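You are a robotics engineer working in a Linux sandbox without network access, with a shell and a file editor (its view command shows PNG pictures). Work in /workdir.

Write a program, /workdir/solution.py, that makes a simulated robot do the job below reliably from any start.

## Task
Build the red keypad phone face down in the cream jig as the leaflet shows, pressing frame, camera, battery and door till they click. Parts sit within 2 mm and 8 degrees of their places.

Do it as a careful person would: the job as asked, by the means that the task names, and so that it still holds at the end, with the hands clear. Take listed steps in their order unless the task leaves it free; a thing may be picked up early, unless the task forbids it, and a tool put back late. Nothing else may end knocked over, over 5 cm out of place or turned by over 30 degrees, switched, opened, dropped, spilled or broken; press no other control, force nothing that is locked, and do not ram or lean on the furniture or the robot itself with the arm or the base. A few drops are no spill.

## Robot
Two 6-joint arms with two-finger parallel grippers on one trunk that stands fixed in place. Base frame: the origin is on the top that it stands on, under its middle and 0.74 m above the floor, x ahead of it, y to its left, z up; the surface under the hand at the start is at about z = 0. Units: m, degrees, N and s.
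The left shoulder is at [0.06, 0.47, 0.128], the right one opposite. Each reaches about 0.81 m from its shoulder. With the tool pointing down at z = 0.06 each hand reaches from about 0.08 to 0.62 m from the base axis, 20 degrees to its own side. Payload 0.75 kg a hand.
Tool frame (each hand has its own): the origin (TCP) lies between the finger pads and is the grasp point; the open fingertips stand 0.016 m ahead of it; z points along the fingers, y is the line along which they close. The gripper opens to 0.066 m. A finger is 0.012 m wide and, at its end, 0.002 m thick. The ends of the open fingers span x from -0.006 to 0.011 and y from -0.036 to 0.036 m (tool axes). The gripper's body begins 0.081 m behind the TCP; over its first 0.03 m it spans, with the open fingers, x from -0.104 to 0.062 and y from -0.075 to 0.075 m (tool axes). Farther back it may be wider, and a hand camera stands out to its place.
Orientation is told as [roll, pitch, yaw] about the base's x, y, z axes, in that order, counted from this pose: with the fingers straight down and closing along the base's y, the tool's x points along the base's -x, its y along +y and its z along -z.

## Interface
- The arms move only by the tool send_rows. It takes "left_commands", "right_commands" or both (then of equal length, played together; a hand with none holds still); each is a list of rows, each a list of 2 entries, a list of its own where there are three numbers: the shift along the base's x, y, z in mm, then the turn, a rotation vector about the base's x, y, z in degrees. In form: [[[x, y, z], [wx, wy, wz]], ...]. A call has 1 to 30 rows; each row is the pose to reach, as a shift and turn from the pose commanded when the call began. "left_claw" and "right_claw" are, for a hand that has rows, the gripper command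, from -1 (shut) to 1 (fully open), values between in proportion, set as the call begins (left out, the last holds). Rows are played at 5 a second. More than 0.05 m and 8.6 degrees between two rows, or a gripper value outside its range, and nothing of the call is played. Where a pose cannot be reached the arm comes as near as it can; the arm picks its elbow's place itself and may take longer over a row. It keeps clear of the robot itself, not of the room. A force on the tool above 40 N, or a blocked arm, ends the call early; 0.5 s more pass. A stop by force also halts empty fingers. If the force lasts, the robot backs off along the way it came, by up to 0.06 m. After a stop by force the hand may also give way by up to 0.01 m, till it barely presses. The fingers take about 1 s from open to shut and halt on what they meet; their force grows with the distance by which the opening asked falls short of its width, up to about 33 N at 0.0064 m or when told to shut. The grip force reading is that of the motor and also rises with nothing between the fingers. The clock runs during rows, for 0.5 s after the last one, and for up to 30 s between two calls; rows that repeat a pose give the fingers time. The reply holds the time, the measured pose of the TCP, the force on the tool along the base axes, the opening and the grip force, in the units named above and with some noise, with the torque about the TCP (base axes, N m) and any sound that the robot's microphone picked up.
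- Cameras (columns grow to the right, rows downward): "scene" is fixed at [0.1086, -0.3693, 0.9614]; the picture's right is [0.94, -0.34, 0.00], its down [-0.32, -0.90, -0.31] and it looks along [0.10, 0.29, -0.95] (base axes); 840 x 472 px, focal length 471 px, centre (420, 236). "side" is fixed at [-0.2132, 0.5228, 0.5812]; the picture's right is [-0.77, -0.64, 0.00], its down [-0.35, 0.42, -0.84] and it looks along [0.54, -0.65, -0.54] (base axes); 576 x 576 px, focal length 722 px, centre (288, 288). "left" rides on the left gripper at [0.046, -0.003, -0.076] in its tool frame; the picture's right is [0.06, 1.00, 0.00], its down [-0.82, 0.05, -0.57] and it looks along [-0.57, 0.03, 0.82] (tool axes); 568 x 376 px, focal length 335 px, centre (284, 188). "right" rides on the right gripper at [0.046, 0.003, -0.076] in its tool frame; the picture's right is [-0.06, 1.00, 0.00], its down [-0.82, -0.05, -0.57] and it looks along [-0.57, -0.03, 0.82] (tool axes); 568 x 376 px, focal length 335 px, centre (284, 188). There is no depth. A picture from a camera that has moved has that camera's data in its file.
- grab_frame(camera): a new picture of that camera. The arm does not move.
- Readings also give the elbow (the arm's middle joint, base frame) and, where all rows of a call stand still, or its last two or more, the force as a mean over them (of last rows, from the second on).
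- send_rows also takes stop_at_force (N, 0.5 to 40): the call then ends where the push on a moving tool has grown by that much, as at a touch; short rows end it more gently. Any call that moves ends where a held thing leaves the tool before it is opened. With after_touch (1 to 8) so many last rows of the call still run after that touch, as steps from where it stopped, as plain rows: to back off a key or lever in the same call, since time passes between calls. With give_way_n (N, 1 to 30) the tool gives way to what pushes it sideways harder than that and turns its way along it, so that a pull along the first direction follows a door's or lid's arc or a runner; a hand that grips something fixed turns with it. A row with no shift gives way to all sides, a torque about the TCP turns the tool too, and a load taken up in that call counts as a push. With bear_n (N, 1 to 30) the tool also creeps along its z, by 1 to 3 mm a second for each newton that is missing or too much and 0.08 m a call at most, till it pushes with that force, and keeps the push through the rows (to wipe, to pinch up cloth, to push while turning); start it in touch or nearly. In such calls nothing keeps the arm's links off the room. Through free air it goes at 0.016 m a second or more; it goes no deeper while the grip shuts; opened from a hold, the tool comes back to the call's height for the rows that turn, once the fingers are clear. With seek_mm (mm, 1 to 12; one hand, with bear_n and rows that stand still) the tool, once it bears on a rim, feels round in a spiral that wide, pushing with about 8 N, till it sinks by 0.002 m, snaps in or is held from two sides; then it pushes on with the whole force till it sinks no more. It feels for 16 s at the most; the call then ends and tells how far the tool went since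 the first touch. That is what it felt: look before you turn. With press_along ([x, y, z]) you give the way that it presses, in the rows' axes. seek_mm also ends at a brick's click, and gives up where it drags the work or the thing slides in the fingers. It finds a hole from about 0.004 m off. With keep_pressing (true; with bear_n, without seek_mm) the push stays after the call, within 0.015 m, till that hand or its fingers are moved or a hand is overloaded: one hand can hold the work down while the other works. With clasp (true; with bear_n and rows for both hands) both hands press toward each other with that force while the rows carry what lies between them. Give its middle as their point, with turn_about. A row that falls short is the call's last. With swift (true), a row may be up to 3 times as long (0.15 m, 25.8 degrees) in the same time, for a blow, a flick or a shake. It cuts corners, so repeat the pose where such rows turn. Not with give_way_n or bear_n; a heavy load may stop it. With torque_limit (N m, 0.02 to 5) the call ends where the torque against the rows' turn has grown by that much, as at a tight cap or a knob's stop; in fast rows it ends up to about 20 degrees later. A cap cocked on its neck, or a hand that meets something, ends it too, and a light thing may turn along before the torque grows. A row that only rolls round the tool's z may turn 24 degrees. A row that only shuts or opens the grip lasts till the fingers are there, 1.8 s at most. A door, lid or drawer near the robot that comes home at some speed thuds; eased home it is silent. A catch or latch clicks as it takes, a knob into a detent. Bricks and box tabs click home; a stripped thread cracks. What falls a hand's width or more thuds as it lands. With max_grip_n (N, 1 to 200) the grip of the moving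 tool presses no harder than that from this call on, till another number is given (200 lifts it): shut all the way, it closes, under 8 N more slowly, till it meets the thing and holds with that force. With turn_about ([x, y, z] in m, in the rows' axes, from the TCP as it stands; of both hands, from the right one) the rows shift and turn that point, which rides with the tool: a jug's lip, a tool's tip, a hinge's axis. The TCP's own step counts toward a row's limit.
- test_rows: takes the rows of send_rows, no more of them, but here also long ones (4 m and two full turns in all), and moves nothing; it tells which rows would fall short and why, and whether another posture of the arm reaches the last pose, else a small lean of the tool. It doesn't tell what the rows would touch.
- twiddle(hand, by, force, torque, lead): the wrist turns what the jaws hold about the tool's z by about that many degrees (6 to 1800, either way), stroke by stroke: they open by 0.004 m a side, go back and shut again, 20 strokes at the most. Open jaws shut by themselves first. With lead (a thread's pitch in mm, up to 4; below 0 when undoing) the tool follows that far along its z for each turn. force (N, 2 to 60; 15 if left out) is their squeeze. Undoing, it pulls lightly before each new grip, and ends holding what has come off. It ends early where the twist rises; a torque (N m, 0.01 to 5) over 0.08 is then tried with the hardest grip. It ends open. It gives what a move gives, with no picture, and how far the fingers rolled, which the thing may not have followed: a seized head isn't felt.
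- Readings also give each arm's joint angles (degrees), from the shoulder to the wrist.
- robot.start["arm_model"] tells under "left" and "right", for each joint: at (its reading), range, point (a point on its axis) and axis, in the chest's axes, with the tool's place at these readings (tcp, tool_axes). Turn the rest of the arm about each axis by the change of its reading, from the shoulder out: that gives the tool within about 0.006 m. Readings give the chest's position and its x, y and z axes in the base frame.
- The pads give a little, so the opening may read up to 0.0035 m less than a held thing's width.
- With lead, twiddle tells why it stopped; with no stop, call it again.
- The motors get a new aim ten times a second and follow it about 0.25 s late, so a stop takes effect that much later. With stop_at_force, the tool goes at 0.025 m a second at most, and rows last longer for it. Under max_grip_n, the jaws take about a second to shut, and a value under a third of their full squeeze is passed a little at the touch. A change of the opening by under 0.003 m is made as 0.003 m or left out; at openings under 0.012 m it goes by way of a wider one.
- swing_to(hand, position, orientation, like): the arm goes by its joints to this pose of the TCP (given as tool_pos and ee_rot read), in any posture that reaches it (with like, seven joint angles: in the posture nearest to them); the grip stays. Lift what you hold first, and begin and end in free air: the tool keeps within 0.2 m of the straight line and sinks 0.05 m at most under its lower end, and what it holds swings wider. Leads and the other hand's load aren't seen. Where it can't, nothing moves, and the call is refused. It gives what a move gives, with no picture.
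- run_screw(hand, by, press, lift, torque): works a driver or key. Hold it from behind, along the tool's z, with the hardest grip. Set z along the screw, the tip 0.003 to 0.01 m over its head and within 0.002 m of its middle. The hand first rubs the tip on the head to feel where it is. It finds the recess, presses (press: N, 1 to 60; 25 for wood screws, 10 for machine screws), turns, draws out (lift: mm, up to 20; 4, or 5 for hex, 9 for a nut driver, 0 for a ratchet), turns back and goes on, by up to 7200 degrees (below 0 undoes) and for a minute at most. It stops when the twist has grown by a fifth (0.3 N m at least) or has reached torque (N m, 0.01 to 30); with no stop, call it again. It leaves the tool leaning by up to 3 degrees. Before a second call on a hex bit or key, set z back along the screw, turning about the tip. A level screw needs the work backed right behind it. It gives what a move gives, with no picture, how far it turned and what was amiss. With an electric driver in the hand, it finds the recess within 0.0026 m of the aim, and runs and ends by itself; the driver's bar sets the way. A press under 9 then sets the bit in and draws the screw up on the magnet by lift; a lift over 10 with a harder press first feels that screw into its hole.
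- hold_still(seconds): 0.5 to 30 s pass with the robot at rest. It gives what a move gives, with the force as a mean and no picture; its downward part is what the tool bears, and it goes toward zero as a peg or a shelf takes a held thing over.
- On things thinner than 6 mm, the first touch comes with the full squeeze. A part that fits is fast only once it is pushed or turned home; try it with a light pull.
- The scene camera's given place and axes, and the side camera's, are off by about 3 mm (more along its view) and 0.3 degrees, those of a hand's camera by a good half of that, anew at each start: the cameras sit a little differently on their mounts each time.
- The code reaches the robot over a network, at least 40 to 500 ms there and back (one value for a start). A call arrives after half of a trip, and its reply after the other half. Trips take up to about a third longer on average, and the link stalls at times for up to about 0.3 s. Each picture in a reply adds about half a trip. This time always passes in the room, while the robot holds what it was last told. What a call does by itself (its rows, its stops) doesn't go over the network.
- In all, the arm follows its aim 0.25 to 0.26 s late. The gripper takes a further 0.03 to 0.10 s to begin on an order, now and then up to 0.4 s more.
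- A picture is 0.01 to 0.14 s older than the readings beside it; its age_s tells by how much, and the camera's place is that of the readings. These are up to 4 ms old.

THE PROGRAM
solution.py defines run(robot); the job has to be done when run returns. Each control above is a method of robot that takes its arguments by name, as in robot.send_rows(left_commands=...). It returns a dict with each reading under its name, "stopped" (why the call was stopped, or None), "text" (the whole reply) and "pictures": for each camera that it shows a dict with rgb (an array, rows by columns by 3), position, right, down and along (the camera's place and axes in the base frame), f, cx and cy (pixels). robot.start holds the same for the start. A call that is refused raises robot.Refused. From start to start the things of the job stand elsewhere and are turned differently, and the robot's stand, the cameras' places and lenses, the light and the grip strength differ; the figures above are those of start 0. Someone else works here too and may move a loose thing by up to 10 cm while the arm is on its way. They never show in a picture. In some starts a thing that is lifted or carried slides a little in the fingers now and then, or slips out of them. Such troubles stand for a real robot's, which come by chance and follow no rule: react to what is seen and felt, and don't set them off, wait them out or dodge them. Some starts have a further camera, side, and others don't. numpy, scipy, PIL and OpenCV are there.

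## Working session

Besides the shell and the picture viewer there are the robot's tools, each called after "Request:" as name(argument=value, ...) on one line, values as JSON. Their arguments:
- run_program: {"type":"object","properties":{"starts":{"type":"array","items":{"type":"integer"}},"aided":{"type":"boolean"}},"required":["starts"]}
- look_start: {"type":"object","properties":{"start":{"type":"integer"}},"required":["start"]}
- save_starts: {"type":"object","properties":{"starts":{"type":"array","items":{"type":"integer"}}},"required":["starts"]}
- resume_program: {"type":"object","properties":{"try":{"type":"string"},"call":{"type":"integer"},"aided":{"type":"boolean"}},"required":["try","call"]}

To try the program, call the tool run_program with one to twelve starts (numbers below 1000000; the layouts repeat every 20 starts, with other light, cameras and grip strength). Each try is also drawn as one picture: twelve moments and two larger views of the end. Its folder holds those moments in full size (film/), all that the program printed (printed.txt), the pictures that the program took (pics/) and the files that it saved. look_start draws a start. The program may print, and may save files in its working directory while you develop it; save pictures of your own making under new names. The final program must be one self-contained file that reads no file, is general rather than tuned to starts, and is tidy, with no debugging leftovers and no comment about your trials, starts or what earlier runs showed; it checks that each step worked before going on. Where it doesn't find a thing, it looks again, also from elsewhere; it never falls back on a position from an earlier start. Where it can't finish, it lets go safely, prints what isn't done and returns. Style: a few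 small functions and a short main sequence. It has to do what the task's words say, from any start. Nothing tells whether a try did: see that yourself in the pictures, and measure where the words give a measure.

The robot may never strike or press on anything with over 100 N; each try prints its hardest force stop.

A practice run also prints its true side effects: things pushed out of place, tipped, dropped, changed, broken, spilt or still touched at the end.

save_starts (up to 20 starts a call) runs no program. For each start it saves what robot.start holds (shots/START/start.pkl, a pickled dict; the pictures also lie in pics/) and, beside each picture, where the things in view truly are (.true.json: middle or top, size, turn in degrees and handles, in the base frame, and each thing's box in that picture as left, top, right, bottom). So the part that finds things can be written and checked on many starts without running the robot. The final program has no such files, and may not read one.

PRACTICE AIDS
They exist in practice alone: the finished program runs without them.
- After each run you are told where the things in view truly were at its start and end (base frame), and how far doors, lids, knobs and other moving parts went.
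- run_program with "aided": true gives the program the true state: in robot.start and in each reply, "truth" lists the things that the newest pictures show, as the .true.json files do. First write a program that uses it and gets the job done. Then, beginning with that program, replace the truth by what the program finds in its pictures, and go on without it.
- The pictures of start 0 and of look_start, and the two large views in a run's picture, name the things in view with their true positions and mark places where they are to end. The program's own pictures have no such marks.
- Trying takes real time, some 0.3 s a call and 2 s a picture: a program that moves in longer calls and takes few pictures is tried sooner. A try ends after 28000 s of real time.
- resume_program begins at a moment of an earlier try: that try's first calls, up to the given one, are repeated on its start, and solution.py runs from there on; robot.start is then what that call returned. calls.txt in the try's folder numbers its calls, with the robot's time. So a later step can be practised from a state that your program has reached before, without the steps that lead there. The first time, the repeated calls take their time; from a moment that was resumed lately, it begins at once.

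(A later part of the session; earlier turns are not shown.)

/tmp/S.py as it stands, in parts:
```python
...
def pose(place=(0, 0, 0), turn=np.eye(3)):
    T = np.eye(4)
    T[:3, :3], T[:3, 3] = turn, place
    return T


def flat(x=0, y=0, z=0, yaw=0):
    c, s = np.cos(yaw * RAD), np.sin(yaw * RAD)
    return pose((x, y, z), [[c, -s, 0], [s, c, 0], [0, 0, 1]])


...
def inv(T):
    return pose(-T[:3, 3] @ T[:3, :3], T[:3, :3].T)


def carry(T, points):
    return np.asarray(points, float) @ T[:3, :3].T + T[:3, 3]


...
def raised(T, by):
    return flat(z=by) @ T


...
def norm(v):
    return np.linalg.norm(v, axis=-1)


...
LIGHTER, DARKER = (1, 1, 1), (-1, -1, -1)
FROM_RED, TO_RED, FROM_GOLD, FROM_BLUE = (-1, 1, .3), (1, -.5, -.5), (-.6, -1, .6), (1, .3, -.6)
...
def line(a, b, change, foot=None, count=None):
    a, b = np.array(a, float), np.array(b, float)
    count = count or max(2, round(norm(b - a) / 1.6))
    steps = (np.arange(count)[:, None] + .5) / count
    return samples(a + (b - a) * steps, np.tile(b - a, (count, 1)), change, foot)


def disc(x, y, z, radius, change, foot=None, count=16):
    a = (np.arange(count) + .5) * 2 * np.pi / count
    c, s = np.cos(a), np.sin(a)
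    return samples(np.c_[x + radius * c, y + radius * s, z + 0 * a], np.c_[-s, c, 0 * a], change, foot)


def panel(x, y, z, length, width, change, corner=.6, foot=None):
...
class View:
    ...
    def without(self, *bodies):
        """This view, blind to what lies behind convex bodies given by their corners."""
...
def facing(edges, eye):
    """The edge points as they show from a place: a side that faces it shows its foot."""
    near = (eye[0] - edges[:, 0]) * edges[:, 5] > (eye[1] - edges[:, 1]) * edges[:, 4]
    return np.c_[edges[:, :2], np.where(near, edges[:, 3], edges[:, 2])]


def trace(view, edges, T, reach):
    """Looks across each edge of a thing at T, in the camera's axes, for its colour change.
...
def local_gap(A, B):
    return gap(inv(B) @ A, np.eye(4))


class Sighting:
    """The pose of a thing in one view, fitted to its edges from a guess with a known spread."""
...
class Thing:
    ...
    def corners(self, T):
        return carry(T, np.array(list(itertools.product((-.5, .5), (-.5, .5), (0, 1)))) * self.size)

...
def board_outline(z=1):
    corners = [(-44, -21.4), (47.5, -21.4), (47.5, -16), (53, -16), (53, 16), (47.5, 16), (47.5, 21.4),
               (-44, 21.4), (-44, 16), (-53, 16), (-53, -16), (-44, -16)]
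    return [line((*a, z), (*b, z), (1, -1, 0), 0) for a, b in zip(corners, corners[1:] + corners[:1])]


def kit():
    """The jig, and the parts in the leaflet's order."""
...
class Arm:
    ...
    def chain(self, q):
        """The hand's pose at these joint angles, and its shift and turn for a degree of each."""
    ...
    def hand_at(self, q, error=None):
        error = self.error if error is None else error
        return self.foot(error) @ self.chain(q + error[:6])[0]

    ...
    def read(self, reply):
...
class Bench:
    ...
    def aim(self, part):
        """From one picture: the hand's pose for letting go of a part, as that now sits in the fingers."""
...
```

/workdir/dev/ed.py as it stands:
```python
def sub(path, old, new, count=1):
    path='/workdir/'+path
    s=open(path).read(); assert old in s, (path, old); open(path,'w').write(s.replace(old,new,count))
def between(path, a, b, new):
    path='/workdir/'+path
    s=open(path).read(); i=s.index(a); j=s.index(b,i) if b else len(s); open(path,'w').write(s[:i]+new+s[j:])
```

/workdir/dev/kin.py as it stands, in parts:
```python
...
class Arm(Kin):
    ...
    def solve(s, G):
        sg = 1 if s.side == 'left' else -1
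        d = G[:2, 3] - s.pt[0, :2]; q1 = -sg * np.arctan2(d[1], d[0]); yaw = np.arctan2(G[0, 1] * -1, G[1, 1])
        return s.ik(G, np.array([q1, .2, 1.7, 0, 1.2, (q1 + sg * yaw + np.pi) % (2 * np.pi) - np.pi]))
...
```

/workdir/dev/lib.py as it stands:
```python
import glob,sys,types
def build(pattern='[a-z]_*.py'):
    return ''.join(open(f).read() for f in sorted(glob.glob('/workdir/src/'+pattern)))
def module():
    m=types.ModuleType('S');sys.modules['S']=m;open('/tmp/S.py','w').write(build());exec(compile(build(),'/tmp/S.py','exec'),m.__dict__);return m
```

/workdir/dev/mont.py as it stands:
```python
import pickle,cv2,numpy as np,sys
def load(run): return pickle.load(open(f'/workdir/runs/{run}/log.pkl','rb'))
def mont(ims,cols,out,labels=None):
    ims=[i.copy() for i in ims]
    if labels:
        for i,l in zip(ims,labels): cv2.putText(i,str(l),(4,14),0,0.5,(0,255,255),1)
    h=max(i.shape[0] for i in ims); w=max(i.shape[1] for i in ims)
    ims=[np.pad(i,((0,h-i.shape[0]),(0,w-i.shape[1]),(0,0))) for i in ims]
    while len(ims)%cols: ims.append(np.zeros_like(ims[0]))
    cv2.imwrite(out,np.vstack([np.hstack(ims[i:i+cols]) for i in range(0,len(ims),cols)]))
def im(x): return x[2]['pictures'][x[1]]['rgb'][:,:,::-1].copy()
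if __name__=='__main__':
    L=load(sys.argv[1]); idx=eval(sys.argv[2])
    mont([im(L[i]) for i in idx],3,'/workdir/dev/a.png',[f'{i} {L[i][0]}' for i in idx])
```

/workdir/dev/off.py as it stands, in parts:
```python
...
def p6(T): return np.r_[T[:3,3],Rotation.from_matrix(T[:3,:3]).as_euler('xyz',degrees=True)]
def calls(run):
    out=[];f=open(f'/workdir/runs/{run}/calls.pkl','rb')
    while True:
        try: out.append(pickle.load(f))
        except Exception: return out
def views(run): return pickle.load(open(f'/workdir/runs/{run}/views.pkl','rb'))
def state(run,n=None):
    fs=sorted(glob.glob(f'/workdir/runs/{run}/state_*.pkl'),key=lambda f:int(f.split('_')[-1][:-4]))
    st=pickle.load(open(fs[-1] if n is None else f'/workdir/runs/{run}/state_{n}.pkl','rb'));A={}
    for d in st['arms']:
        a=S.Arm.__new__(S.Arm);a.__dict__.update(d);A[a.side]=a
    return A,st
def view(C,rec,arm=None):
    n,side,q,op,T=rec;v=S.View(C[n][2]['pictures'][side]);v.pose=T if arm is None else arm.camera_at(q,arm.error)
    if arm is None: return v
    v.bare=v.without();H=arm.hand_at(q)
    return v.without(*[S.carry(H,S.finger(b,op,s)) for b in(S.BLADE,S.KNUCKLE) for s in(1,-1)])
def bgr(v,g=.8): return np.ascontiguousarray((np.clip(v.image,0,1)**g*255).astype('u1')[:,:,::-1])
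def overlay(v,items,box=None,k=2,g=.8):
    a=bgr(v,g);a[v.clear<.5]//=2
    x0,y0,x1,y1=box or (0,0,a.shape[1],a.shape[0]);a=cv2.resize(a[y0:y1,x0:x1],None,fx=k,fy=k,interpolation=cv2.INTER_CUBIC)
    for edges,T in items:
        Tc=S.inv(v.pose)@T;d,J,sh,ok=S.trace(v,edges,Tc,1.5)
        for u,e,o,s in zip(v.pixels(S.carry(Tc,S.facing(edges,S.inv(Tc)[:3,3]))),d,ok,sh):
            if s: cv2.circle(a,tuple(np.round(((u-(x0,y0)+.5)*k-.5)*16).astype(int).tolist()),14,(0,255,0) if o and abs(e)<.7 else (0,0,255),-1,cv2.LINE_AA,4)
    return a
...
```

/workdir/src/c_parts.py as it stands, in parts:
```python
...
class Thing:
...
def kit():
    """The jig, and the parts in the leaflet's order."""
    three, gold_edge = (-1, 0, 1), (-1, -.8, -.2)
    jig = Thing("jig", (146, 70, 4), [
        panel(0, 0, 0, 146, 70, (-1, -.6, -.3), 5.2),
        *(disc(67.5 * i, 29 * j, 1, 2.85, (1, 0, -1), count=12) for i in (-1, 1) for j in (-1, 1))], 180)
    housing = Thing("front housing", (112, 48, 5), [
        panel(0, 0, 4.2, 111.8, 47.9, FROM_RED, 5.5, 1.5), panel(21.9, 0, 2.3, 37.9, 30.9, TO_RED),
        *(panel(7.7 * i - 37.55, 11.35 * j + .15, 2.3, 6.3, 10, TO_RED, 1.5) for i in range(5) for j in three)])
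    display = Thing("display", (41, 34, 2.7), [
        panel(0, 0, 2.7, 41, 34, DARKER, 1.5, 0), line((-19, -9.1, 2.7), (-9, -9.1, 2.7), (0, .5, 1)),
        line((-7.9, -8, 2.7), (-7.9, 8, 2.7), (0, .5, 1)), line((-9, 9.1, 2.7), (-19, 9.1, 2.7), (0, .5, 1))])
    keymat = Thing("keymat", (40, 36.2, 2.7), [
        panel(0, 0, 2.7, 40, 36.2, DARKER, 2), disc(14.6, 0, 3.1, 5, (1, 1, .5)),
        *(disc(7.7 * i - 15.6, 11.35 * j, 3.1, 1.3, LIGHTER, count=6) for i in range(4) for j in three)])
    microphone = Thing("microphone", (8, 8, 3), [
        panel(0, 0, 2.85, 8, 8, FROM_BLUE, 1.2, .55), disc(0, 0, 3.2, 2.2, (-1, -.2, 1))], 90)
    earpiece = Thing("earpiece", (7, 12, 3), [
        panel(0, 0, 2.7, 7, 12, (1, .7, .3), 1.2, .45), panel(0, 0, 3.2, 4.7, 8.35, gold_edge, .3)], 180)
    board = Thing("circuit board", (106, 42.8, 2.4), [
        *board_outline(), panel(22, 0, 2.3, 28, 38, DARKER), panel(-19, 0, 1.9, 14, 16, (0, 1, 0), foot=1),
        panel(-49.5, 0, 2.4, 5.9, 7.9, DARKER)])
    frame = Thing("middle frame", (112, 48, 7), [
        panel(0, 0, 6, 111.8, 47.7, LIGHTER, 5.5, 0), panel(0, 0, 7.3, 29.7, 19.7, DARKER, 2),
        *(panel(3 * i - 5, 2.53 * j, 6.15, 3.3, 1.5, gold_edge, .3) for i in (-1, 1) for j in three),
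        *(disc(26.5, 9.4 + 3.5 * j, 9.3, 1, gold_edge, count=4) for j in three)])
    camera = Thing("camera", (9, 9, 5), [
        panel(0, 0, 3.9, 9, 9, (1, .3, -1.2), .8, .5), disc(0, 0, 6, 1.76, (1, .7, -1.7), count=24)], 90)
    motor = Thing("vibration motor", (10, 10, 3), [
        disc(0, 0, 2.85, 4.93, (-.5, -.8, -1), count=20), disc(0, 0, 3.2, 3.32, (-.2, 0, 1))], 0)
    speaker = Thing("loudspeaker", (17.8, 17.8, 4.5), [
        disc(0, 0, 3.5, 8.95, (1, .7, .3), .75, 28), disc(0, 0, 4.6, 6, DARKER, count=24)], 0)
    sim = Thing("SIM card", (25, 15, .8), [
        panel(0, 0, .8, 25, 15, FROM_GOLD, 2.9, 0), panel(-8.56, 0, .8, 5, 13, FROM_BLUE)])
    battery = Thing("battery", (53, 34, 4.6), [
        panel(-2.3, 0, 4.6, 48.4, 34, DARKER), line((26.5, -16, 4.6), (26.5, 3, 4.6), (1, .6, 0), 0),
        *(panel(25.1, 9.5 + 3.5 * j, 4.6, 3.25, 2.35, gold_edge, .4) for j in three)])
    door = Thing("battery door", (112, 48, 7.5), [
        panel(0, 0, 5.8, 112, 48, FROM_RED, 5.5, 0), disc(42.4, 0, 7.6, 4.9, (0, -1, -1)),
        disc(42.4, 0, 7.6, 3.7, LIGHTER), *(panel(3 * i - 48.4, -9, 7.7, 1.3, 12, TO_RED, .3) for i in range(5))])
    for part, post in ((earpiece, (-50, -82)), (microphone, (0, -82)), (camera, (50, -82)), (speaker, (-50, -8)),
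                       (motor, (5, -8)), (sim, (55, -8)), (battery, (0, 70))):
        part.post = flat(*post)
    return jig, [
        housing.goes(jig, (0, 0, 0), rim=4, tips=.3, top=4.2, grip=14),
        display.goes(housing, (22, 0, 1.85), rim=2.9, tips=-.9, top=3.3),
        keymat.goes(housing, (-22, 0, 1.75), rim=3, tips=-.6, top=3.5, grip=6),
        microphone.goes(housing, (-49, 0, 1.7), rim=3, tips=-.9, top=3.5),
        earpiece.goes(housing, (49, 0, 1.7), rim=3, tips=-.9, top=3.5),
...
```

View /workdir/dev/a.png

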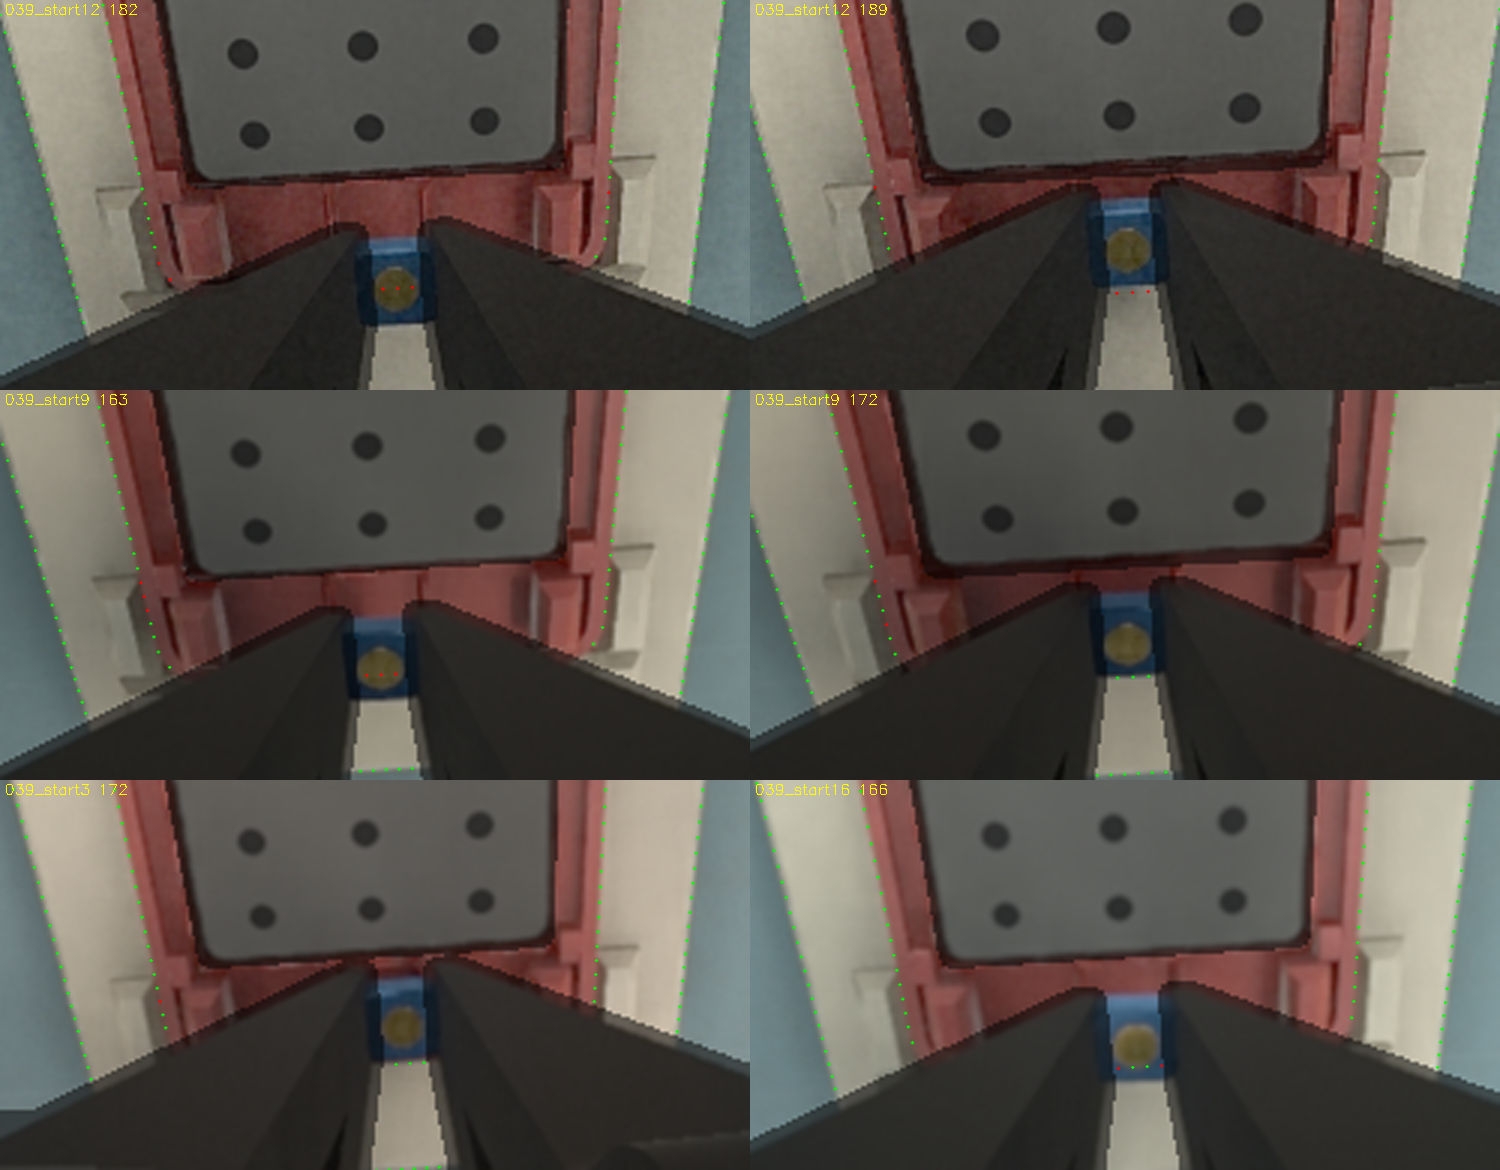

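```bash
cd /workdir/dev; cat > r4.py <<'EOF'
from off import *
import sys,re
# seat estimate (in arm.jig's frame) at last aim and at first inspect
jig,parts=S.kit();P={p.name:p for p in parts};out={}
for run in sys.argv[1:]:
    C=calls(run);V={r[0]:r for r in views(run)};aim=None
    sts=sorted(int(f.split('_')[-1][:-4]) for f in glob.glob(f'/workdir/runs/{run}/state_*.pkl'))
    for l in open(f'/workdir/runs/{run}/printed.txt'):
        m=re.match(r' located #(\d+) (.*) (left|right) ',l)
        if m: name=m[2]
        m=re.match(r'   aim #(\d+).*base \[(.*?)\]',l)
        if m: aim=int(m[1]),np.array(m[2].split(),float)
        m=re.match(r' inspect #(\d+)',l)
        if m and aim and name!='front housing':
            n=int(m[1]);A,st=state(run,max(s for s in sts if s<n))
            for t,(T,B) in zip([jig]+parts,st['things']): t.built=B
            built=[p for p in parts if p.built is not None];part=P[name];base=part.base;res=[]
            for k in(aim[0],n):
                rec=V[k];arm=A[rec[1]];v=view(C,rec,arm);v=v.without(part.corners(S.raised(arm.jig@base.built@part.seat,3.5*(k!=n))))
                J=S.Sighting(v.without(*(p.corners(arm.jig@p.built) for p in built)),jig.edges,arm.jig,(.7,.7,.4,.2,.2,.25),(6,4,3,2,1.5,1.5))
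                B=S.flat(aim[1][0],aim[1][1],base.built[2,3],aim[1][2])
                if k==n: B=S.inv(J.pose)@S.Sighting(v.without(*(p.corners(J.pose@p.built) for p in built if p.base is base)),base.edges,J.pose@B,(.6,.6,.15,.02,.02,.3)).pose
                res.append((S.local_gap(J.pose@part.seat,arm.jig@part.seat)[:3],S.local_gap(J.pose@B@part.seat,arm.jig@base.built@part.seat)[:3]))
            out.setdefault(name,[]).append((res[1][0]-res[0][0],res[1][1]-res[0][1]));aim=None
for k,R in out.items():
    R=np.array(R);print('%-16s'%k,'jig dx',' '.join('%5.2f'%x for x in R[:,0,0]),' | seat dx',' '.join('%5.2f'%x for x in R[:,1,0]),'| dy rms %.2f'%R[:,1,1].std(),'dz %.2f'%R[:,1,2].mean())
EOF
python r4.py 039_start3 039_start8 039_start9 039_start12 039_start16 039_start18
```

```text
display          jig dx  0.23  0.54 -0.28  0.06  0.16  0.77  | seat dx  0.23  0.02 -0.26 -0.17  0.10  0.28 | dy rms 0.14 dz 0.02
keymat           jig dx -0.04 -0.60 -0.41 -0.73 -0.69 -0.39  | seat dx -0.04 -0.16 -0.12 -0.31 -0.54 -0.10 | dy rms 0.15 dz -0.06
microphone       jig dx  0.55  0.17  0.06 -0.08  0.22  0.13  | seat dx  0.56  0.53  0.88  0.75  0.65  0.30 | dy rms 0.21 dz 0.09
earpiece         jig dx  0.18  0.09  0.00  0.01  0.10  0.30  | seat dx -0.02  0.03 -0.12  0.04 -0.12  0.15 | dy rms 0.19 dz -0.20
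circuit board    jig dx  0.23 -0.12 -0.34 -0.16 -0.18 -0.45  | seat dx  0.08 -0.12 -0.34 -0.16 -0.24 -0.54 | dy rms 0.08 dz -0.09
middle frame     jig dx  0.16  0.16 -0.12  0.16 -0.08  0.27  | seat dx  0.16  0.16 -0.12  0.16 -0.08  0.27 | dy rms 0.07 dz -0.01
camera           jig dx  0.06  0.24  0.04  0.07  | seat dx  0.12  0.26 -0.69  0.14 | dy rms 0.20 dz -0.06
vibration motor  jig dx -0.21 -0.02  0.21  0.11  | seat dx -0.13  0.02  0.41  0.06 | dy rms 0.14 dz 0.17
loudspeaker      jig dx  0.12 -0.26  0.23 -0.06  | seat dx  0.08 -0.29  0.45  0.06 | dy rms 0.05 dz 0.13
SIM card         jig dx  0.05 -0.02  0.12 -0.23  | seat dx  0.14  0.03  0.14 -0.26 | dy rms 0.18 dz 0.08
battery          jig dx  0.11  0.35  0.24  | seat dx -0.03  0.27  0.11 | dy rms 0.07 dz 0.13
battery door     jig dx -0.18  0.11  0.02  | seat dx -0.18  0.11  0.02 | dy rms 0.12 dz 0.24
```

```bash
cd /workdir/dev; cat > r5.py <<'EOF'
from off import *
import sys,re
jig,parts=S.kit();P={p.name:p for p in parts};ims=[];labs=[]
part=P[sys.argv[1]]
for run,n,z in [a.split(':') for a in sys.argv[2:]]:
    n=int(n);C=calls(run);V={r[0]:r for r in views(run)}
    A,st=state(run);rec=V[n];arm=A[rec[1]];v=view(C,rec,arm)
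    for t,(T,B) in zip([jig]+parts,st['things']): t.built=B
    due=S.raised(arm.jig@part.base.built@part.seat,float(z))
    s=S.Sighting(v,part.edges,due,(2, 2, .5, 1.5, 1.5, 4), (6, 4, 3, 2, 1.5))
    print(run,n,'%.2f %.2f'%(s.score,s.shown),S.local_gap(s.pose,due))
    ims.append(overlay(v,[(part.edges,due)],(130,0,440,376),2,.6));labs.append('%s %d'%(run,n))
mont(ims,3,'a.png',labs)
EOF
python r5.py "battery door" 039_start18:531:2 039_start18:552:0 039_start16:572:0
```

```text
039_start18 531 0.92 0.72 [-2.1   0.34 -0.81 -0.16 -0.51  0.09]
039_start18 552 0.87 0.70 [ 1.15  0.43 -0.22  0.11 -0.22 -0.06]
039_start16 572 0.92 0.73 [-1.91  0.07 -0.33 -0.25 -0.83 -0.1 ]
```

View /workdir/dev/a.png

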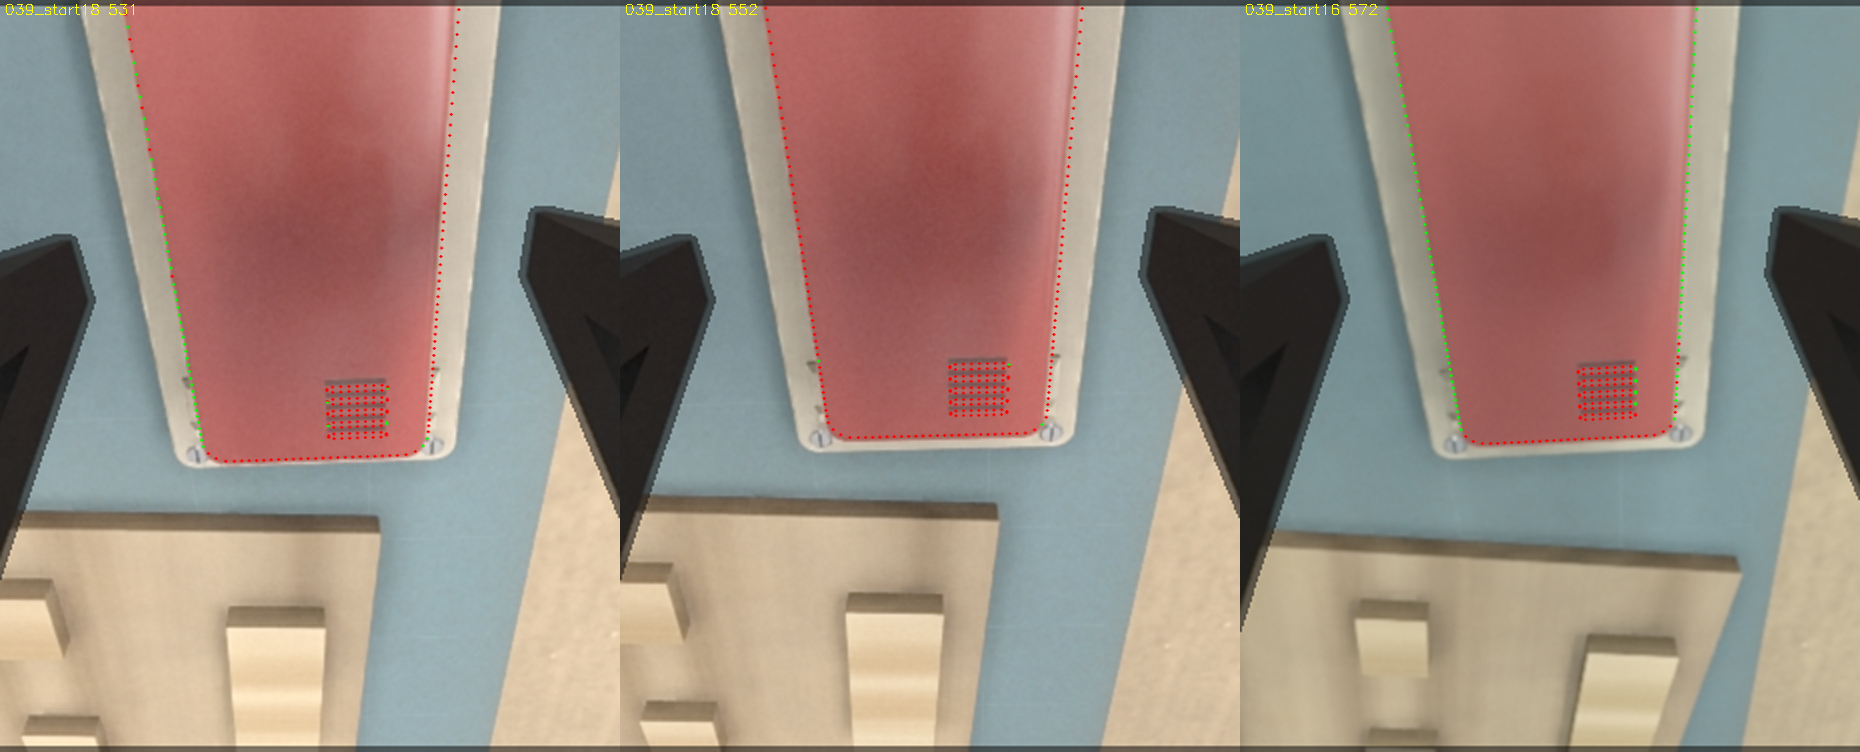

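```bash
cd /workdir/dev; cat > r6.py <<'EOF'
from off import *
import sys,re,os
jig,parts=S.kit();P={p.name:p for p in parts}
def collect(name,runs):
    out=[];part=P[name]
    for run in runs:
        C=calls(run);V={r[0]:r for r in views(run)};A,st=state(run);cur=None
        for t,(T,B) in zip([jig]+parts,st['things']): t.built=B
        L=open(f'/workdir/runs/{run}/printed.txt').read().split('\n')
        for l in L:
            m=re.match(r'   rec #(\d+) (.*?) ([\d.]+) \[(.*?)\]',l)
            if m and m[2]==name and float(m[3])>.75:
                h=np.array(m[4].split(),float);rec=V[int(m[1])];out.append((view(C,rec,A[rec[1]]),S.pose(h[:3],Rotation.from_euler('xyz',h[3:],degrees=True).as_matrix()),'loc'))
            m=re.match(r' located #(\d+) (.*) (left|right) ',l)
            if m: cur=m[2]
            m=re.match(r'   aim #(\d+) ([\d.]+) hold \[(.*?)\]',l)
            if m and cur==name:
                h=np.array(m[3].split(),float);rec=V[int(m[1])];arm=A[rec[1]];out.append((view(C,rec,arm),arm.hand_at(rec[2])@S.pose(h[:3],Rotation.from_euler('xyz',h[3:],degrees=True).as_matrix()),'hand'))
            m=re.match(r' inspect #(\d+)',l)
            if m and cur==name: last=int(m[1])
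            if l.startswith('FIT') and cur==name and part.base.built is not None:
                rec=V[last];arm=A[rec[1]];out.append((view(C,rec,arm),arm.jig@part.base.built@part.seat,'seat'))
    return out
def bundle(vs,f,x0,free=None):
    x=np.array(x0,float);free=list(range(len(x))) if free is None else free;Ts=[T for v,T,k in vs]
    for it,reach in enumerate((3,3,2,2,1.5,1.5,1.5)):
        E=f(*x);H=np.eye(len(free))*2;g=np.zeros(len(free));sc=[]
        for i,(v,T0,k) in enumerate(vs):
            s=S.Sighting(v,E,Ts[i],(1.5,1.5,.7,.5,.5,1),(reach,reach));Ts[i]=s.pose;Tc=s.seen;sc.append(s.score)
            d,J,sh,ok=S.trace(v,E,Tc,reach);eye=S.inv(Tc)[:3,3];Pt=S.facing(E,eye);cols=[]
            for j in free:
                y=x.copy();y[j]+=1e-4;E2=f(*y);sg=1e4
                if len(E2)!=len(E): y[j]-=2e-4;E2=f(*y);sg=-1e4
                cols.append(np.sum(J[:,:3]*(S.facing(E2,eye)-Pt),1)*sg)
            G=np.array(cols).T;w=ok/(1+(d/max(.5,.3*reach))**2)**2*4
            pr=np.diag(1/np.square([1.5,1.5,.5,.3,.3,1]))*10;A=J.T*w@J+pr;B=J.T*w@G;b=J.T*w@d-pr@S.local_gap(s.pose,T0)*(np.array([0,0,1,1,1,0]))
            H+=G.T*w@G-B.T@np.linalg.solve(A,B);g+=G.T*w@d-B.T@np.linalg.solve(A,b)
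        x[free]+=np.linalg.solve(H,g)
        if it in(0,6): print(x,'score',{k:round(np.mean([s for s,q in zip(sc,vs) if q[2]==k]),2) for k in('loc','hand','seat')})
    print('sd',np.sqrt(np.diag(np.linalg.inv(H))))
    print('dz',{k:np.mean([S.local_gap(T,q[1])[2] for T,q in zip(Ts,vs) if q[2]==k]).round(2) for k in('loc','hand','seat')})
    return x,Ts
RUNS=['030_start6','039_start9','039_start16','039_start18','039_start12','039_start3','039_start8']
if __name__=='__main__':
    vs=collect('battery door',RUNS);print(len(vs))
    def f(L,W,z,ze,lx,lz,r1,r2,gx,gy,gz,gw,gl,p):
        o=S.panel(0,0,z,L,W,S.FROM_RED,5.5,0);o[:,2]+=(ze-z)*abs(o[:,5])
        return np.vstack([o,S.disc(lx,0,lz,r1,(0,-1,-1)),S.disc(lx,0,lz,r2,S.LIGHTER),*(S.panel(p*(i-2)+gx,gy,gz,gw,gl,S.TO_RED,.3) for i in range(5))])
    for gx in(-42.4,-41,-39.5):
        x,Ts=bundle(vs,f,[112,48,5.8,5.8,42.4,7.6,4.9,3.7,gx,-9,7.7,1.3,12,3],list(range(2,14)))
EOF
time python r6.py
```

```text
62
[112.    48.     5.83   5.9   42.14   7.42   4.93   3.62 -42.56  -9.01   7.67   1.41  12.04   3.02] score {'loc': np.float64(0.88), 'hand': np.float64(0.89), 'seat': np.float64(0.9)}
[112.    48.     5.8    5.79  41.97   6.83   5.19   3.64 -42.66  -9.04   7.44   1.42  12.07   3.03] score {'loc': np.float64(0.88), 'hand': np.float64(0.92), 'seat': np.float64(0.93)}
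sd [0.02 0.03 0.05 0.06 0.02 0.02 0.03 0.01 0.03 0.01 0.02 0.  ]
dz {'loc': np.float64(-0.0), 'hand': np.float64(-0.02), 'seat': np.float64(-0.19)}
[112.    48.     5.79   5.74  41.92   7.48   4.92   3.6  -40.8   -9.03   8.08   1.34  11.96   2.98] score {'loc': np.float64(0.73), 'hand': np.float64(0.65), 'seat': np.float64(0.87)}
[112.    48.     5.8    4.95  40.99   7.02   5.1    3.46 -41.18  -9.03   7.95   1.42  12.     3.01] score {'loc': np.float64(0.88), 'hand': np.float64(0.88), 'seat': np.float64(0.88)}
sd [0.02 0.03 0.05 0.05 0.03 0.03 0.03 0.01 0.03 0.01 0.02 0.  ]
dz {'loc': np.float64(-0.05), 'hand': np.float64(-0.01), 'seat': np.float64(-0.17)}
[112.    48.     5.84   5.91  42.15   7.42   4.93   3.62 -39.6   -9.02   7.63   1.41  12.05   3.02] score {'loc': np.float64(0.91), 'hand': np.float64(0.96), 'seat': np.float64(0.92)}
[112.    48.     5.81   5.79  41.97   6.83   5.19   3.64 -39.65  -9.04   7.43   1.43  12.08   3.03] score {'loc': np.float64(0.91), 'hand': np.float64(0.99), 'seat': np.float64(0.94)}
sd [0.02 0.03 0.05 0.06 0.02 0.02 0.03 0.01 0.03 0.01 0.01 0.  ]
dz {'loc': np.float64(-0.01), 'hand': np.float64(-0.02), 'seat': np.float64(-0.19)}
real	0m22.144s
user	0m21.844s
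sys	0m0.483s
```

```bash
cd /workdir/dev; cat > r7.py <<'EOF'
from r6 import *
from S import *
three, gold_edge = (-1, 0, 1), (-1, -.8, -.2)
def go(name,f,x0,free=None):
    vs=collect(name,RUNS);print('==',name,len(vs),x0);bundle(vs,lambda *x:np.vstack(f(*x)),x0,free)
go('front housing',lambda L,W,z,ft,wx,wz,wl,ww,kx,ky,kz,kl,kw:[panel(0, 0, z, L, W, FROM_RED, 5.5, ft), panel(wx, 0, wz, wl, ww, TO_RED),*(panel(7.7 * i +kx, 11.35 * j + ky, kz, kl, kw, TO_RED, 1.5) for i in range(5) for j in three)],[111.8,47.9,4.2,1.5,21.9,2.3,37.9,30.9,-37.55,.15,2.3,6.3,10],list(range(2,13)))
go('display',lambda z,ft,x,y,z2:[panel(0, 0, z, 41, 34, DARKER, 1.5, ft), line((-19, -y, z2), (-9, -y, z2), (0, .5, 1)),line((x, -8, z2), (x, 8, z2), (0, .5, 1)), line((-9, y, z2), (-19, y, z2), (0, .5, 1))],[2.7,0,-7.9,9.1,2.7])
go('keymat',lambda L,W,z,x,z1,r,x2,z2,r2:[panel(0, 0, z, L, W, DARKER, 2), disc(x, 0, z1, r, (1, 1, .5)),*(disc(7.7 * i +x2, 11.35 * j, z2, r2, LIGHTER, count=6) for i in range(4) for j in three)],[40,36.2,2.7,14.6,3.1,5,-15.6,3.1,1.3])
go('circuit board',lambda z,x1,z1,l1,w1,x2,z2,l2,w2,x3,z3,l3,w3:[*board_outline(z), panel(x1, 0, z1, l1, w1, DARKER), panel(x2, 0, z2, l2, w2, (0, 1, 0), foot=1),panel(x3, 0, z3, l3, w3, DARKER)],[1,22,2.3,28,38,-19,1.9,14,16,-49.5,2.4,5.9,7.9])
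go('middle frame',lambda L,W,z,ft,x1,z1,l1,w1,x2,z2,x3,y3,z3:[panel(0, 0, z, L, W, LIGHTER, 5.5, ft), panel(x1, 0, z1, l1, w1, DARKER, 2),*(panel(3 * i +x2, 2.53 * j, z2, 3.3, 1.5, gold_edge, .3) for i in (-1, 1) for j in three),*(disc(x3, y3 + 3.5 * j, z3, 1, gold_edge, count=4) for j in three)],[111.8,47.7,6,0,0,7.3,29.7,19.7,-5,6.15,26.5,9.4,9.3],list(range(2,13)))
go('SIM card',lambda z,x,z1,l,w:[panel(0, 0, z, 25, 15, FROM_GOLD, 2.9, 0), panel(x, 0, z1, l, w, FROM_BLUE)],[.8,-8.56,.8,5,13])
go('battery',lambda x,z,l,w,x2,z2,x3,y3,z3:[panel(x, 0, z, l, w, DARKER), line((x2, -16, z2), (x2, 3, z2), (1, .6, 0), 0),*(panel(x3, y3 + 3.5 * j, z3, 3.25, 2.35, gold_edge, .4) for j in three)],[-2.3,4.6,48.4,34,26.5,4.6,25.1,9.5,4.6])
EOF
time python r7.py | grep -v "^sd"
```

```text
== front housing 38 [111.8, 47.9, 4.2, 1.5, 21.9, 2.3, 37.9, 30.9, -37.55, 0.15, 2.3, 6.3, 10]
[111.8   47.9    4.22   1.43  21.9    2.17  37.87  30.88 -37.6    0.16   2.19   6.25   9.98] score {'loc': np.float64(0.99), 'hand': np.float64(0.99), 'seat': np.float64(0.99)}
[111.8   47.9    4.21   1.42  21.89   2.15  37.86  30.88 -37.61   0.16   2.18   6.25   9.98] score {'loc': np.float64(0.99), 'hand': np.float64(0.99), 'seat': np.float64(0.99)}
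dz {'loc': np.float64(0.05), 'hand': np.float64(0.04), 'seat': np.float64(-0.11)}
== display 43 [2.7, 0, -7.9, 9.1, 2.7]
[ 2.73  0.24 -7.86  9.04  2.74] score {'loc': np.float64(0.92), 'hand': np.float64(0.94), 'seat': np.float64(0.93)}
[ 2.78  0.33 -7.83  9.01  2.79] score {'loc': np.float64(0.93), 'hand': np.float64(0.94), 'seat': np.float64(0.94)}
dz {'loc': np.float64(0.18), 'hand': np.float64(-0.06), 'seat': np.float64(-0.03)}
== keymat 43 [40, 36.2, 2.7, 14.6, 3.1, 5, -15.6, 3.1, 1.3]
[ 40.18  36.29   2.46  14.63   2.89   4.97 -15.65   2.97   1.3 ] score {'loc': np.float64(0.97), 'hand': np.float64(0.94), 'seat': np.float64(0.97)}
[ 40.24  36.33   2.34  14.64   2.78   4.96 -15.65   2.88   1.29] score {'loc': np.float64(0.98), 'hand': np.float64(0.94), 'seat': np.float64(0.97)}
dz {'loc': np.float64(-0.04), 'hand': np.float64(0.0), 'seat': np.float64(0.25)}
== circuit board 41 [1, 22, 2.3, 28, 38, -19, 1.9, 14, 16, -49.5, 2.4, 5.9, 7.9]
[  0.88  22.17   2.28  28.13  38.19 -18.96   1.81  14.    16.02 -49.51   2.48   6.01   8.09] score {'loc': np.float64(0.95), 'hand': np.float64(0.89), 'seat': np.float64(0.91)}
[  0.86  22.23   2.31  28.16  38.27 -18.95   1.78  14.    16.02 -49.48   2.52   6.06   8.09] score {'loc': np.float64(0.97), 'hand': np.float64(0.94), 'seat': np.float64(0.88)}
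dz {'loc': np.float64(-0.11), 'hand': np.float64(0.01), 'seat': np.float64(0.39)}
== middle frame 43 [111.8, 47.7, 6, 0, 0, 7.3, 29.7, 19.7, -5, 6.15, 26.5, 9.4, 9.3]
[111.8   47.7    6.05   0.32  -0.03   7.52  29.68  19.67  -5.02   6.27  26.38   9.42   9.37] score {'loc': np.float64(0.94), 'hand': np.float64(0.97), 'seat': np.float64(0.96)}
[111.8   47.7    6.05   0.29  -0.03   7.53  29.69  19.67  -5.03   6.25  26.39   9.45   9.33] score {'loc': np.float64(0.95), 'hand': np.float64(0.98), 'seat': np.float64(0.96)}
dz {'loc': np.float64(-0.01), 'hand': np.float64(-0.05), 'seat': np.float64(0.21)}
== SIM card 25 [0.8, -8.56, 0.8, 5, 13]
[ 0.76 -8.52  0.69  4.99 12.98] score {'loc': np.float64(1.0), 'hand': np.float64(0.89), 'seat': np.float64(0.99)}
[ 0.75 -8.51  0.69  4.99 12.98] score {'loc': np.float64(1.0), 'hand': np.float64(0.91), 'seat': np.float64(1.0)}
dz {'loc': np.float64(0.4), 'hand': np.float64(0.22), 'seat': np.float64(-0.08)}
== battery 56 [-2.3, 4.6, 48.4, 34, 26.5, 4.6, 25.1, 9.5, 4.6]
[-2.3   4.56 48.43 33.99 26.52  4.56 25.03  9.51  4.84] score {'loc': np.float64(0.85), 'hand': np.float64(0.84), 'seat': np.float64(0.92)}
[-2.35  4.51 48.45 34.01 26.48  4.5  24.98  9.49  5.  ] score {'loc': np.float64(0.88), 'hand': np.float64(0.91), 'seat': np.float64(0.93)}
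dz {'loc': np.float64(-0.04), 'hand': np.float64(0.05), 'seat': np.float64(0.08)}
real	0m28.193s
user	0m27.378s
sys	0m0.998s
```

```bash
cd /workdir/dev; python - <<'EOF'
from ed import *
sub('src/c_parts.py', """panel(21.9, 0, 2.3, 37.9, 30.9, TO_RED),
        *(panel(7.7 * i - 37.55, 11.35 * j + .15, 2.3, 6.3, 10,""", """panel(21.9, 0, 2.2, 37.9, 30.9, TO_RED),
        *(panel(7.7 * i - 37.6, 11.35 * j + .15, 2.2, 6.25, 10,""")
between('src/c_parts.py', '    display = Thing(', '    microphone = Thing(', '''    display = Thing("display", (41, 34, 2.7), [
        panel(0, 0, 2.8, 41, 34, DARKER, 1.5, .3), line((-19, -9, 2.8), (-9, -9, 2.8), (0, .5, 1)),
        line((-7.85, -8, 2.8), (-7.85, 8, 2.8), (0, .5, 1)), line((-9, 9, 2.8), (-19, 9, 2.8), (0, .5, 1))])
    keymat = Thing("keymat", (40, 36.2, 2.7), [
        panel(0, 0, 2.5, 40.2, 36.3, DARKER, 2), disc(14.65, 0, 2.95, 5, (1, 1, .5)),
        *(disc(7.7 * i - 15.65, 11.35 * j, 3.05, 1.3, LIGHTER, count=6) for i in range(4) for j in three)])
''')
between('src/c_parts.py', '    board = Thing(', '    camera = Thing(', '''    board = Thing("circuit board", (106, 42.8, 2.4), [
        *board_outline(), panel(22.2, 0, 2.4, 28.15, 38.25, DARKER), panel(-19, 0, 1.9, 14, 16, (0, 1, 0), foot=1),
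        panel(-49.5, 0, 2.6, 6.05, 8.1, DARKER)])
    frame = Thing("middle frame", (112, 48, 7), [
        panel(0, 0, 6.05, 111.8, 47.7, LIGHTER, 5.5, .3), panel(0, 0, 7.5, 29.7, 19.7, DARKER, 2),
        *(panel(3 * i - 5, 2.53 * j, 6.25, 3.3, 1.5, gold_edge, .3) for i in (-1, 1) for j in three),
        *(disc(26.4, 9.45 + 3.5 * j, 9.3, 1, gold_edge, count=4) for j in three)])
''')
between('src/c_parts.py', '    battery = Thing(', '    for part, post', '''    battery = Thing("battery", (53, 34, 4.6), [
        panel(-2.35, 0, 4.5, 48.45, 34, DARKER), line((26.5, -16, 4.5), (26.5, 3, 4.5), (1, .6, 0), 0),
        *(panel(25, 9.5 + 3.5 * j, 5, 3.25, 2.35, gold_edge, .4) for j in three)])
    door = Thing("battery door", (112, 48, 7.5), [
        panel(0, 0, 5.8, 112, 48, FROM_RED, 5.5, 0), disc(42, 0, 6.85, 5.2, (0, -1, -1)),
        disc(42, 0, 6.85, 3.65, LIGHTER), *(panel(3.03 * i - 45.7, -9, 7.45, 1.4, 12, TO_RED, .3) for i in range(5))])
''')
EOF
cat > r8.py <<'EOF'
from off import *
import sys
run=sys.argv[1];C=calls(run);A,st=state(run);a=A['right']
for n in range(int(sys.argv[2]),int(sys.argv[3])):
    name,kw,r=C[n]
    if name=='grab_frame' or r is None: print(n,name);continue
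    a.read(r);H=a.chain(a.q)[0];w=S.carry(H,(0,0,70))
    rows=kw.get('right_commands');print(n,name[:4],len(rows or []),np.array(rows[-1]).ravel().round(1) if rows else '','->',p6(H).round(1),'q',np.array(r['right_joint angles']),'r70 %.0f'%S.norm(w[:2]-a.points[0,:2]),'op %.0f'%a.opening,(r['stopped'] or '')[:20])
print(a.points,a.limits)
EOF
python r8.py 039_start8 407 419;  python r8.py 039_start3 343 354 | head -12
```

```text
407 grab_frame
408 send 11 [ -89.7 -288.2  -17.9   -4.8   -2.2   60.2] -> [ 183.5 -355.1   49.8   -1.3    0.3  145.8] q [  44.2  -29.3    0.   150.1   -0.1   57.9 -101.6] r70 167 op 66 
409 grab_frame
410 send 13 [-25.6  26.2  -8.  -13.4  -5.2 -69.8] -> [ 154.1 -336.8   45.4   -1.8   14.1   75.7] q [ 61.8 -16.2   0.  142.8  -5.6  66.7 -11.4] r70 178 op 25 
411 grab_frame
412 send 8 [  1.4   2.  -19.1   0.6  -0.1  -0.2] -> [ 153.8 -336.6   23.9   -1.6   14.    76.2] q [ 61.8 -12.7   0.  144.9  -5.7  61.2 -11.4] r70 178 op 25 
413 send 5 [ 0. -0.  0.  0.  0.  0.] -> [ 153.9 -336.5   23.8   -1.6   14.    76.2] q [ 61.8 -12.7   0.  145.   -5.7  61.1 -11.3] r70 178 op 25 
414 send 5 [0. 0. 0. 0. 0. 0.] -> [ 153.9 -336.6   23.7   -1.6   14.    76.2] q [ 61.8 -12.7   0.  145.   -5.7  61.1 -11.3] r70 178 op 25 
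415 send 7 [ 9.9 17.5 38.3  0.8 -1.1 -2.2] -> [ 163.  -321.6   57.8   -2.5   13.8   73.5] q [ 61.7 -14.6   0.  138.4  -5.6  69.3  -9.6] r70 196 op 25 
416 swin 0  -> [ 156.2 -332.2   53.8   -1.8   13.5   76. ] q [ 61.9 -16.9   0.  141.4  -5.5  68.3 -11.9] r70 183 op 25 
417 send 12 [ 15.3 -45.1 -11.2  11.8   5.2  72. ] -> [ 163.  -352.8   48.1    4.     5.8  109.8] q [ 53.3 -24.3   0.  147.4  -2.9  63.4 -54.9] r70 164 op 66 stopped in row 7 (ri
418 send 3 [ 3.4  5.1  9.3  1.4 -0.9  0.2] -> [ 166.3 -347.6   55.7    2.9    5.5  109.7] q [ 53.9 -25.    0.  146.1  -3.2  64.4 -54.2] r70 169 op 66 
[[  59.9 -470.    80. ]
 [  59.9 -470.   128. ]
 [  73.3 -469.1  433.6]
 [ 272.2 -455.   449.4]
 [ 371.6 -447.9  457.2]
 [ 369.8 -448.2  352.5]] [[-175. -104.    2. -175. -105. -175.]
 [ 175.   70.  178.  175.  126.  175.]]
343 grab_frame
344 send 11 [ -77.  -294.2  -19.    -3.8   -5.2   61.9] -> [ 191.9 -358.8   48.9   -3.2   -0.8  148. ] q [  39.   -29.7    0.   150.5    2.1   56.4 -110.1] r70 169 op 66 
345 grab_frame
346 send 13 [-40.7  18.8 -11.8 -19.7  -4.6 -68.5] -> [ 147.7 -347.    41.8    0.    17.8   79.6] q [ 62.3 -14.7   0.  143.3  -5.6  68.6 -14.5] r70 171 op 26 
347 grab_frame
348 send 8 [  1.9   2.3 -19.8   0.6  -0.2  -0.4] -> [ 148.  -346.    20.2   -0.3   17.8   79.3] q [ 62.5 -10.9   0.  145.2  -6.   62.9 -13.3] r70 172 op 26 
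349 send 5 [ 0. -0.  0.  0.  0.  0.] -> [ 148.1 -345.8   20.1   -0.3   17.7   79.4] q [ 62.6 -10.9   0.  145.2  -6.   62.8 -13.3] r70 172 op 26 
350 send 5 [ 0.  0. -0. -0.  0.  0.] -> [ 147.7 -346.1   19.7   -0.3   17.7   79.4] q [ 62.6 -10.9   0.  145.3  -6.   62.7 -13.3] r70 171 op 26 
351 send 7 [ 8.6 15.5 39.   1.  -1.4 -2.1] -> [ 154.5 -334.2   54.8   -1.    17.3   77.5] q [ 62.5 -14.2   0.  139.6  -5.7  71.3 -12.6] r70 185 op 26 
352 swin 0  -> [ 149.6 -340.7   52.4   -0.5   17.    79.4] q [ 62.8 -15.8   0.  141.6  -5.6  70.6 -14.1] r70 176 op 26 
353 send 13 [ 23.2 -43.3  -7.5  17.5   4.8  72.1] -> [ 157.2 -355.6   49.2    6.1    8.5  105.5] q [ 54.5 -22.4   0.  146.3  -2.9  66.3 -49.1] r70 162 op 66 stopped in row 7 (ri
[[  60.  -470.    79.9]
```

```bash
cd /workdir/dev; grep "rec #\|tri " ../runs/039_start12/printed.txt | awk '/#45[0-9]|#4[6-9][0-9]|#50/ {p=1} p' | head -24 | cut -c1-110; cat > r9.py <<'EOF'
from off import *
import sys
run=sys.argv[1];C=calls(run);V=[r for r in views(run) if int(sys.argv[2])<=r[0]<=int(sys.argv[3])]
ims=[bgr(view(C,r)) for r in V][:9];mont(ims,3,'a.png',[str(r[0]) for r in V][:9])
EOF
python r9.py 039_start12 457 502
```

```text
   rec #461 battery 0.75 [201.05 -88.87  22.83   2.13  -0.83  90.53]
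   rec #463 battery 0.71 [206.09 -77.06   6.74  -0.14  -0.44  90.09]
   tri 0.44 [204.98 -83.71  16.98  -1.9   -0.57  90.39]
   rec #465 battery 0.76 [220.05 -81.1   -0.09   5.02  -1.16  91.02]
   rec #467 battery 0.80 [211.79 -89.62  24.12  -3.89  -0.35 -90.75]
   tri 0.35 [ 206.63  -87.4    24.69 -117.13  -11.81  -96.03]
   rec #469 battery 0.82 [221.94 -78.8   -5.53  -0.43   2.16  88.95]
   rec #471 battery 0.69 [214.82 -76.39  -1.42   0.7   -1.1   89.8 ]
   tri 0.66 [216.49 -78.77   2.9    4.07   1.1   89.91]
   rec #478 battery 0.77 [216.59 -88.39   2.39   4.3    1.76  89.33]
   rec #480 battery 0.81 [216.82 -74.8   -1.19   0.89  -0.65  90.02]
   tri 0.49 [214.79 -83.48  10.73   1.23   1.96  89.24]
   rec #482 battery 0.73 [218.59 -81.55  -0.2    2.57  -0.51  90.49]
   rec #484 battery 0.72 [215.76 -76.17  -1.07   2.24  -0.56  89.94]
   tri 0.45 [216.14 -80.35   3.84   5.31  -0.11  90.32]
   rec #486 battery 0.78 [218.59 -81.02  -0.37   2.56  -0.69  90.69]
   rec #488 battery 0.76 [ 215.22 -109.96   -0.49    0.52   -0.17  -89.81]
   tri 0.34 [ 209.26  -90.61   21.87 -124.73  -15.16  -97.39]
   rec #492 battery 0.75 [220.22 -81.48  -0.46   2.58  -0.25  90.27]
   rec #494 battery 0.71 [215.76 -76.09  -0.76   2.15  -0.39  90.43]
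   tri 0.00 [216.64 -80.58   5.48   5.39   0.24  90.07]
   rec #496 battery 0.75 [219.02 -81.29   0.03   2.63  -0.41  90.53]
   rec #498 battery 0.74 [214.49 -87.75  28.01   0.46   3.52 -89.59]
   tri 0.34 [ 209.14  -86.4    19.95 -124.56   -8.19  -99.25]
```

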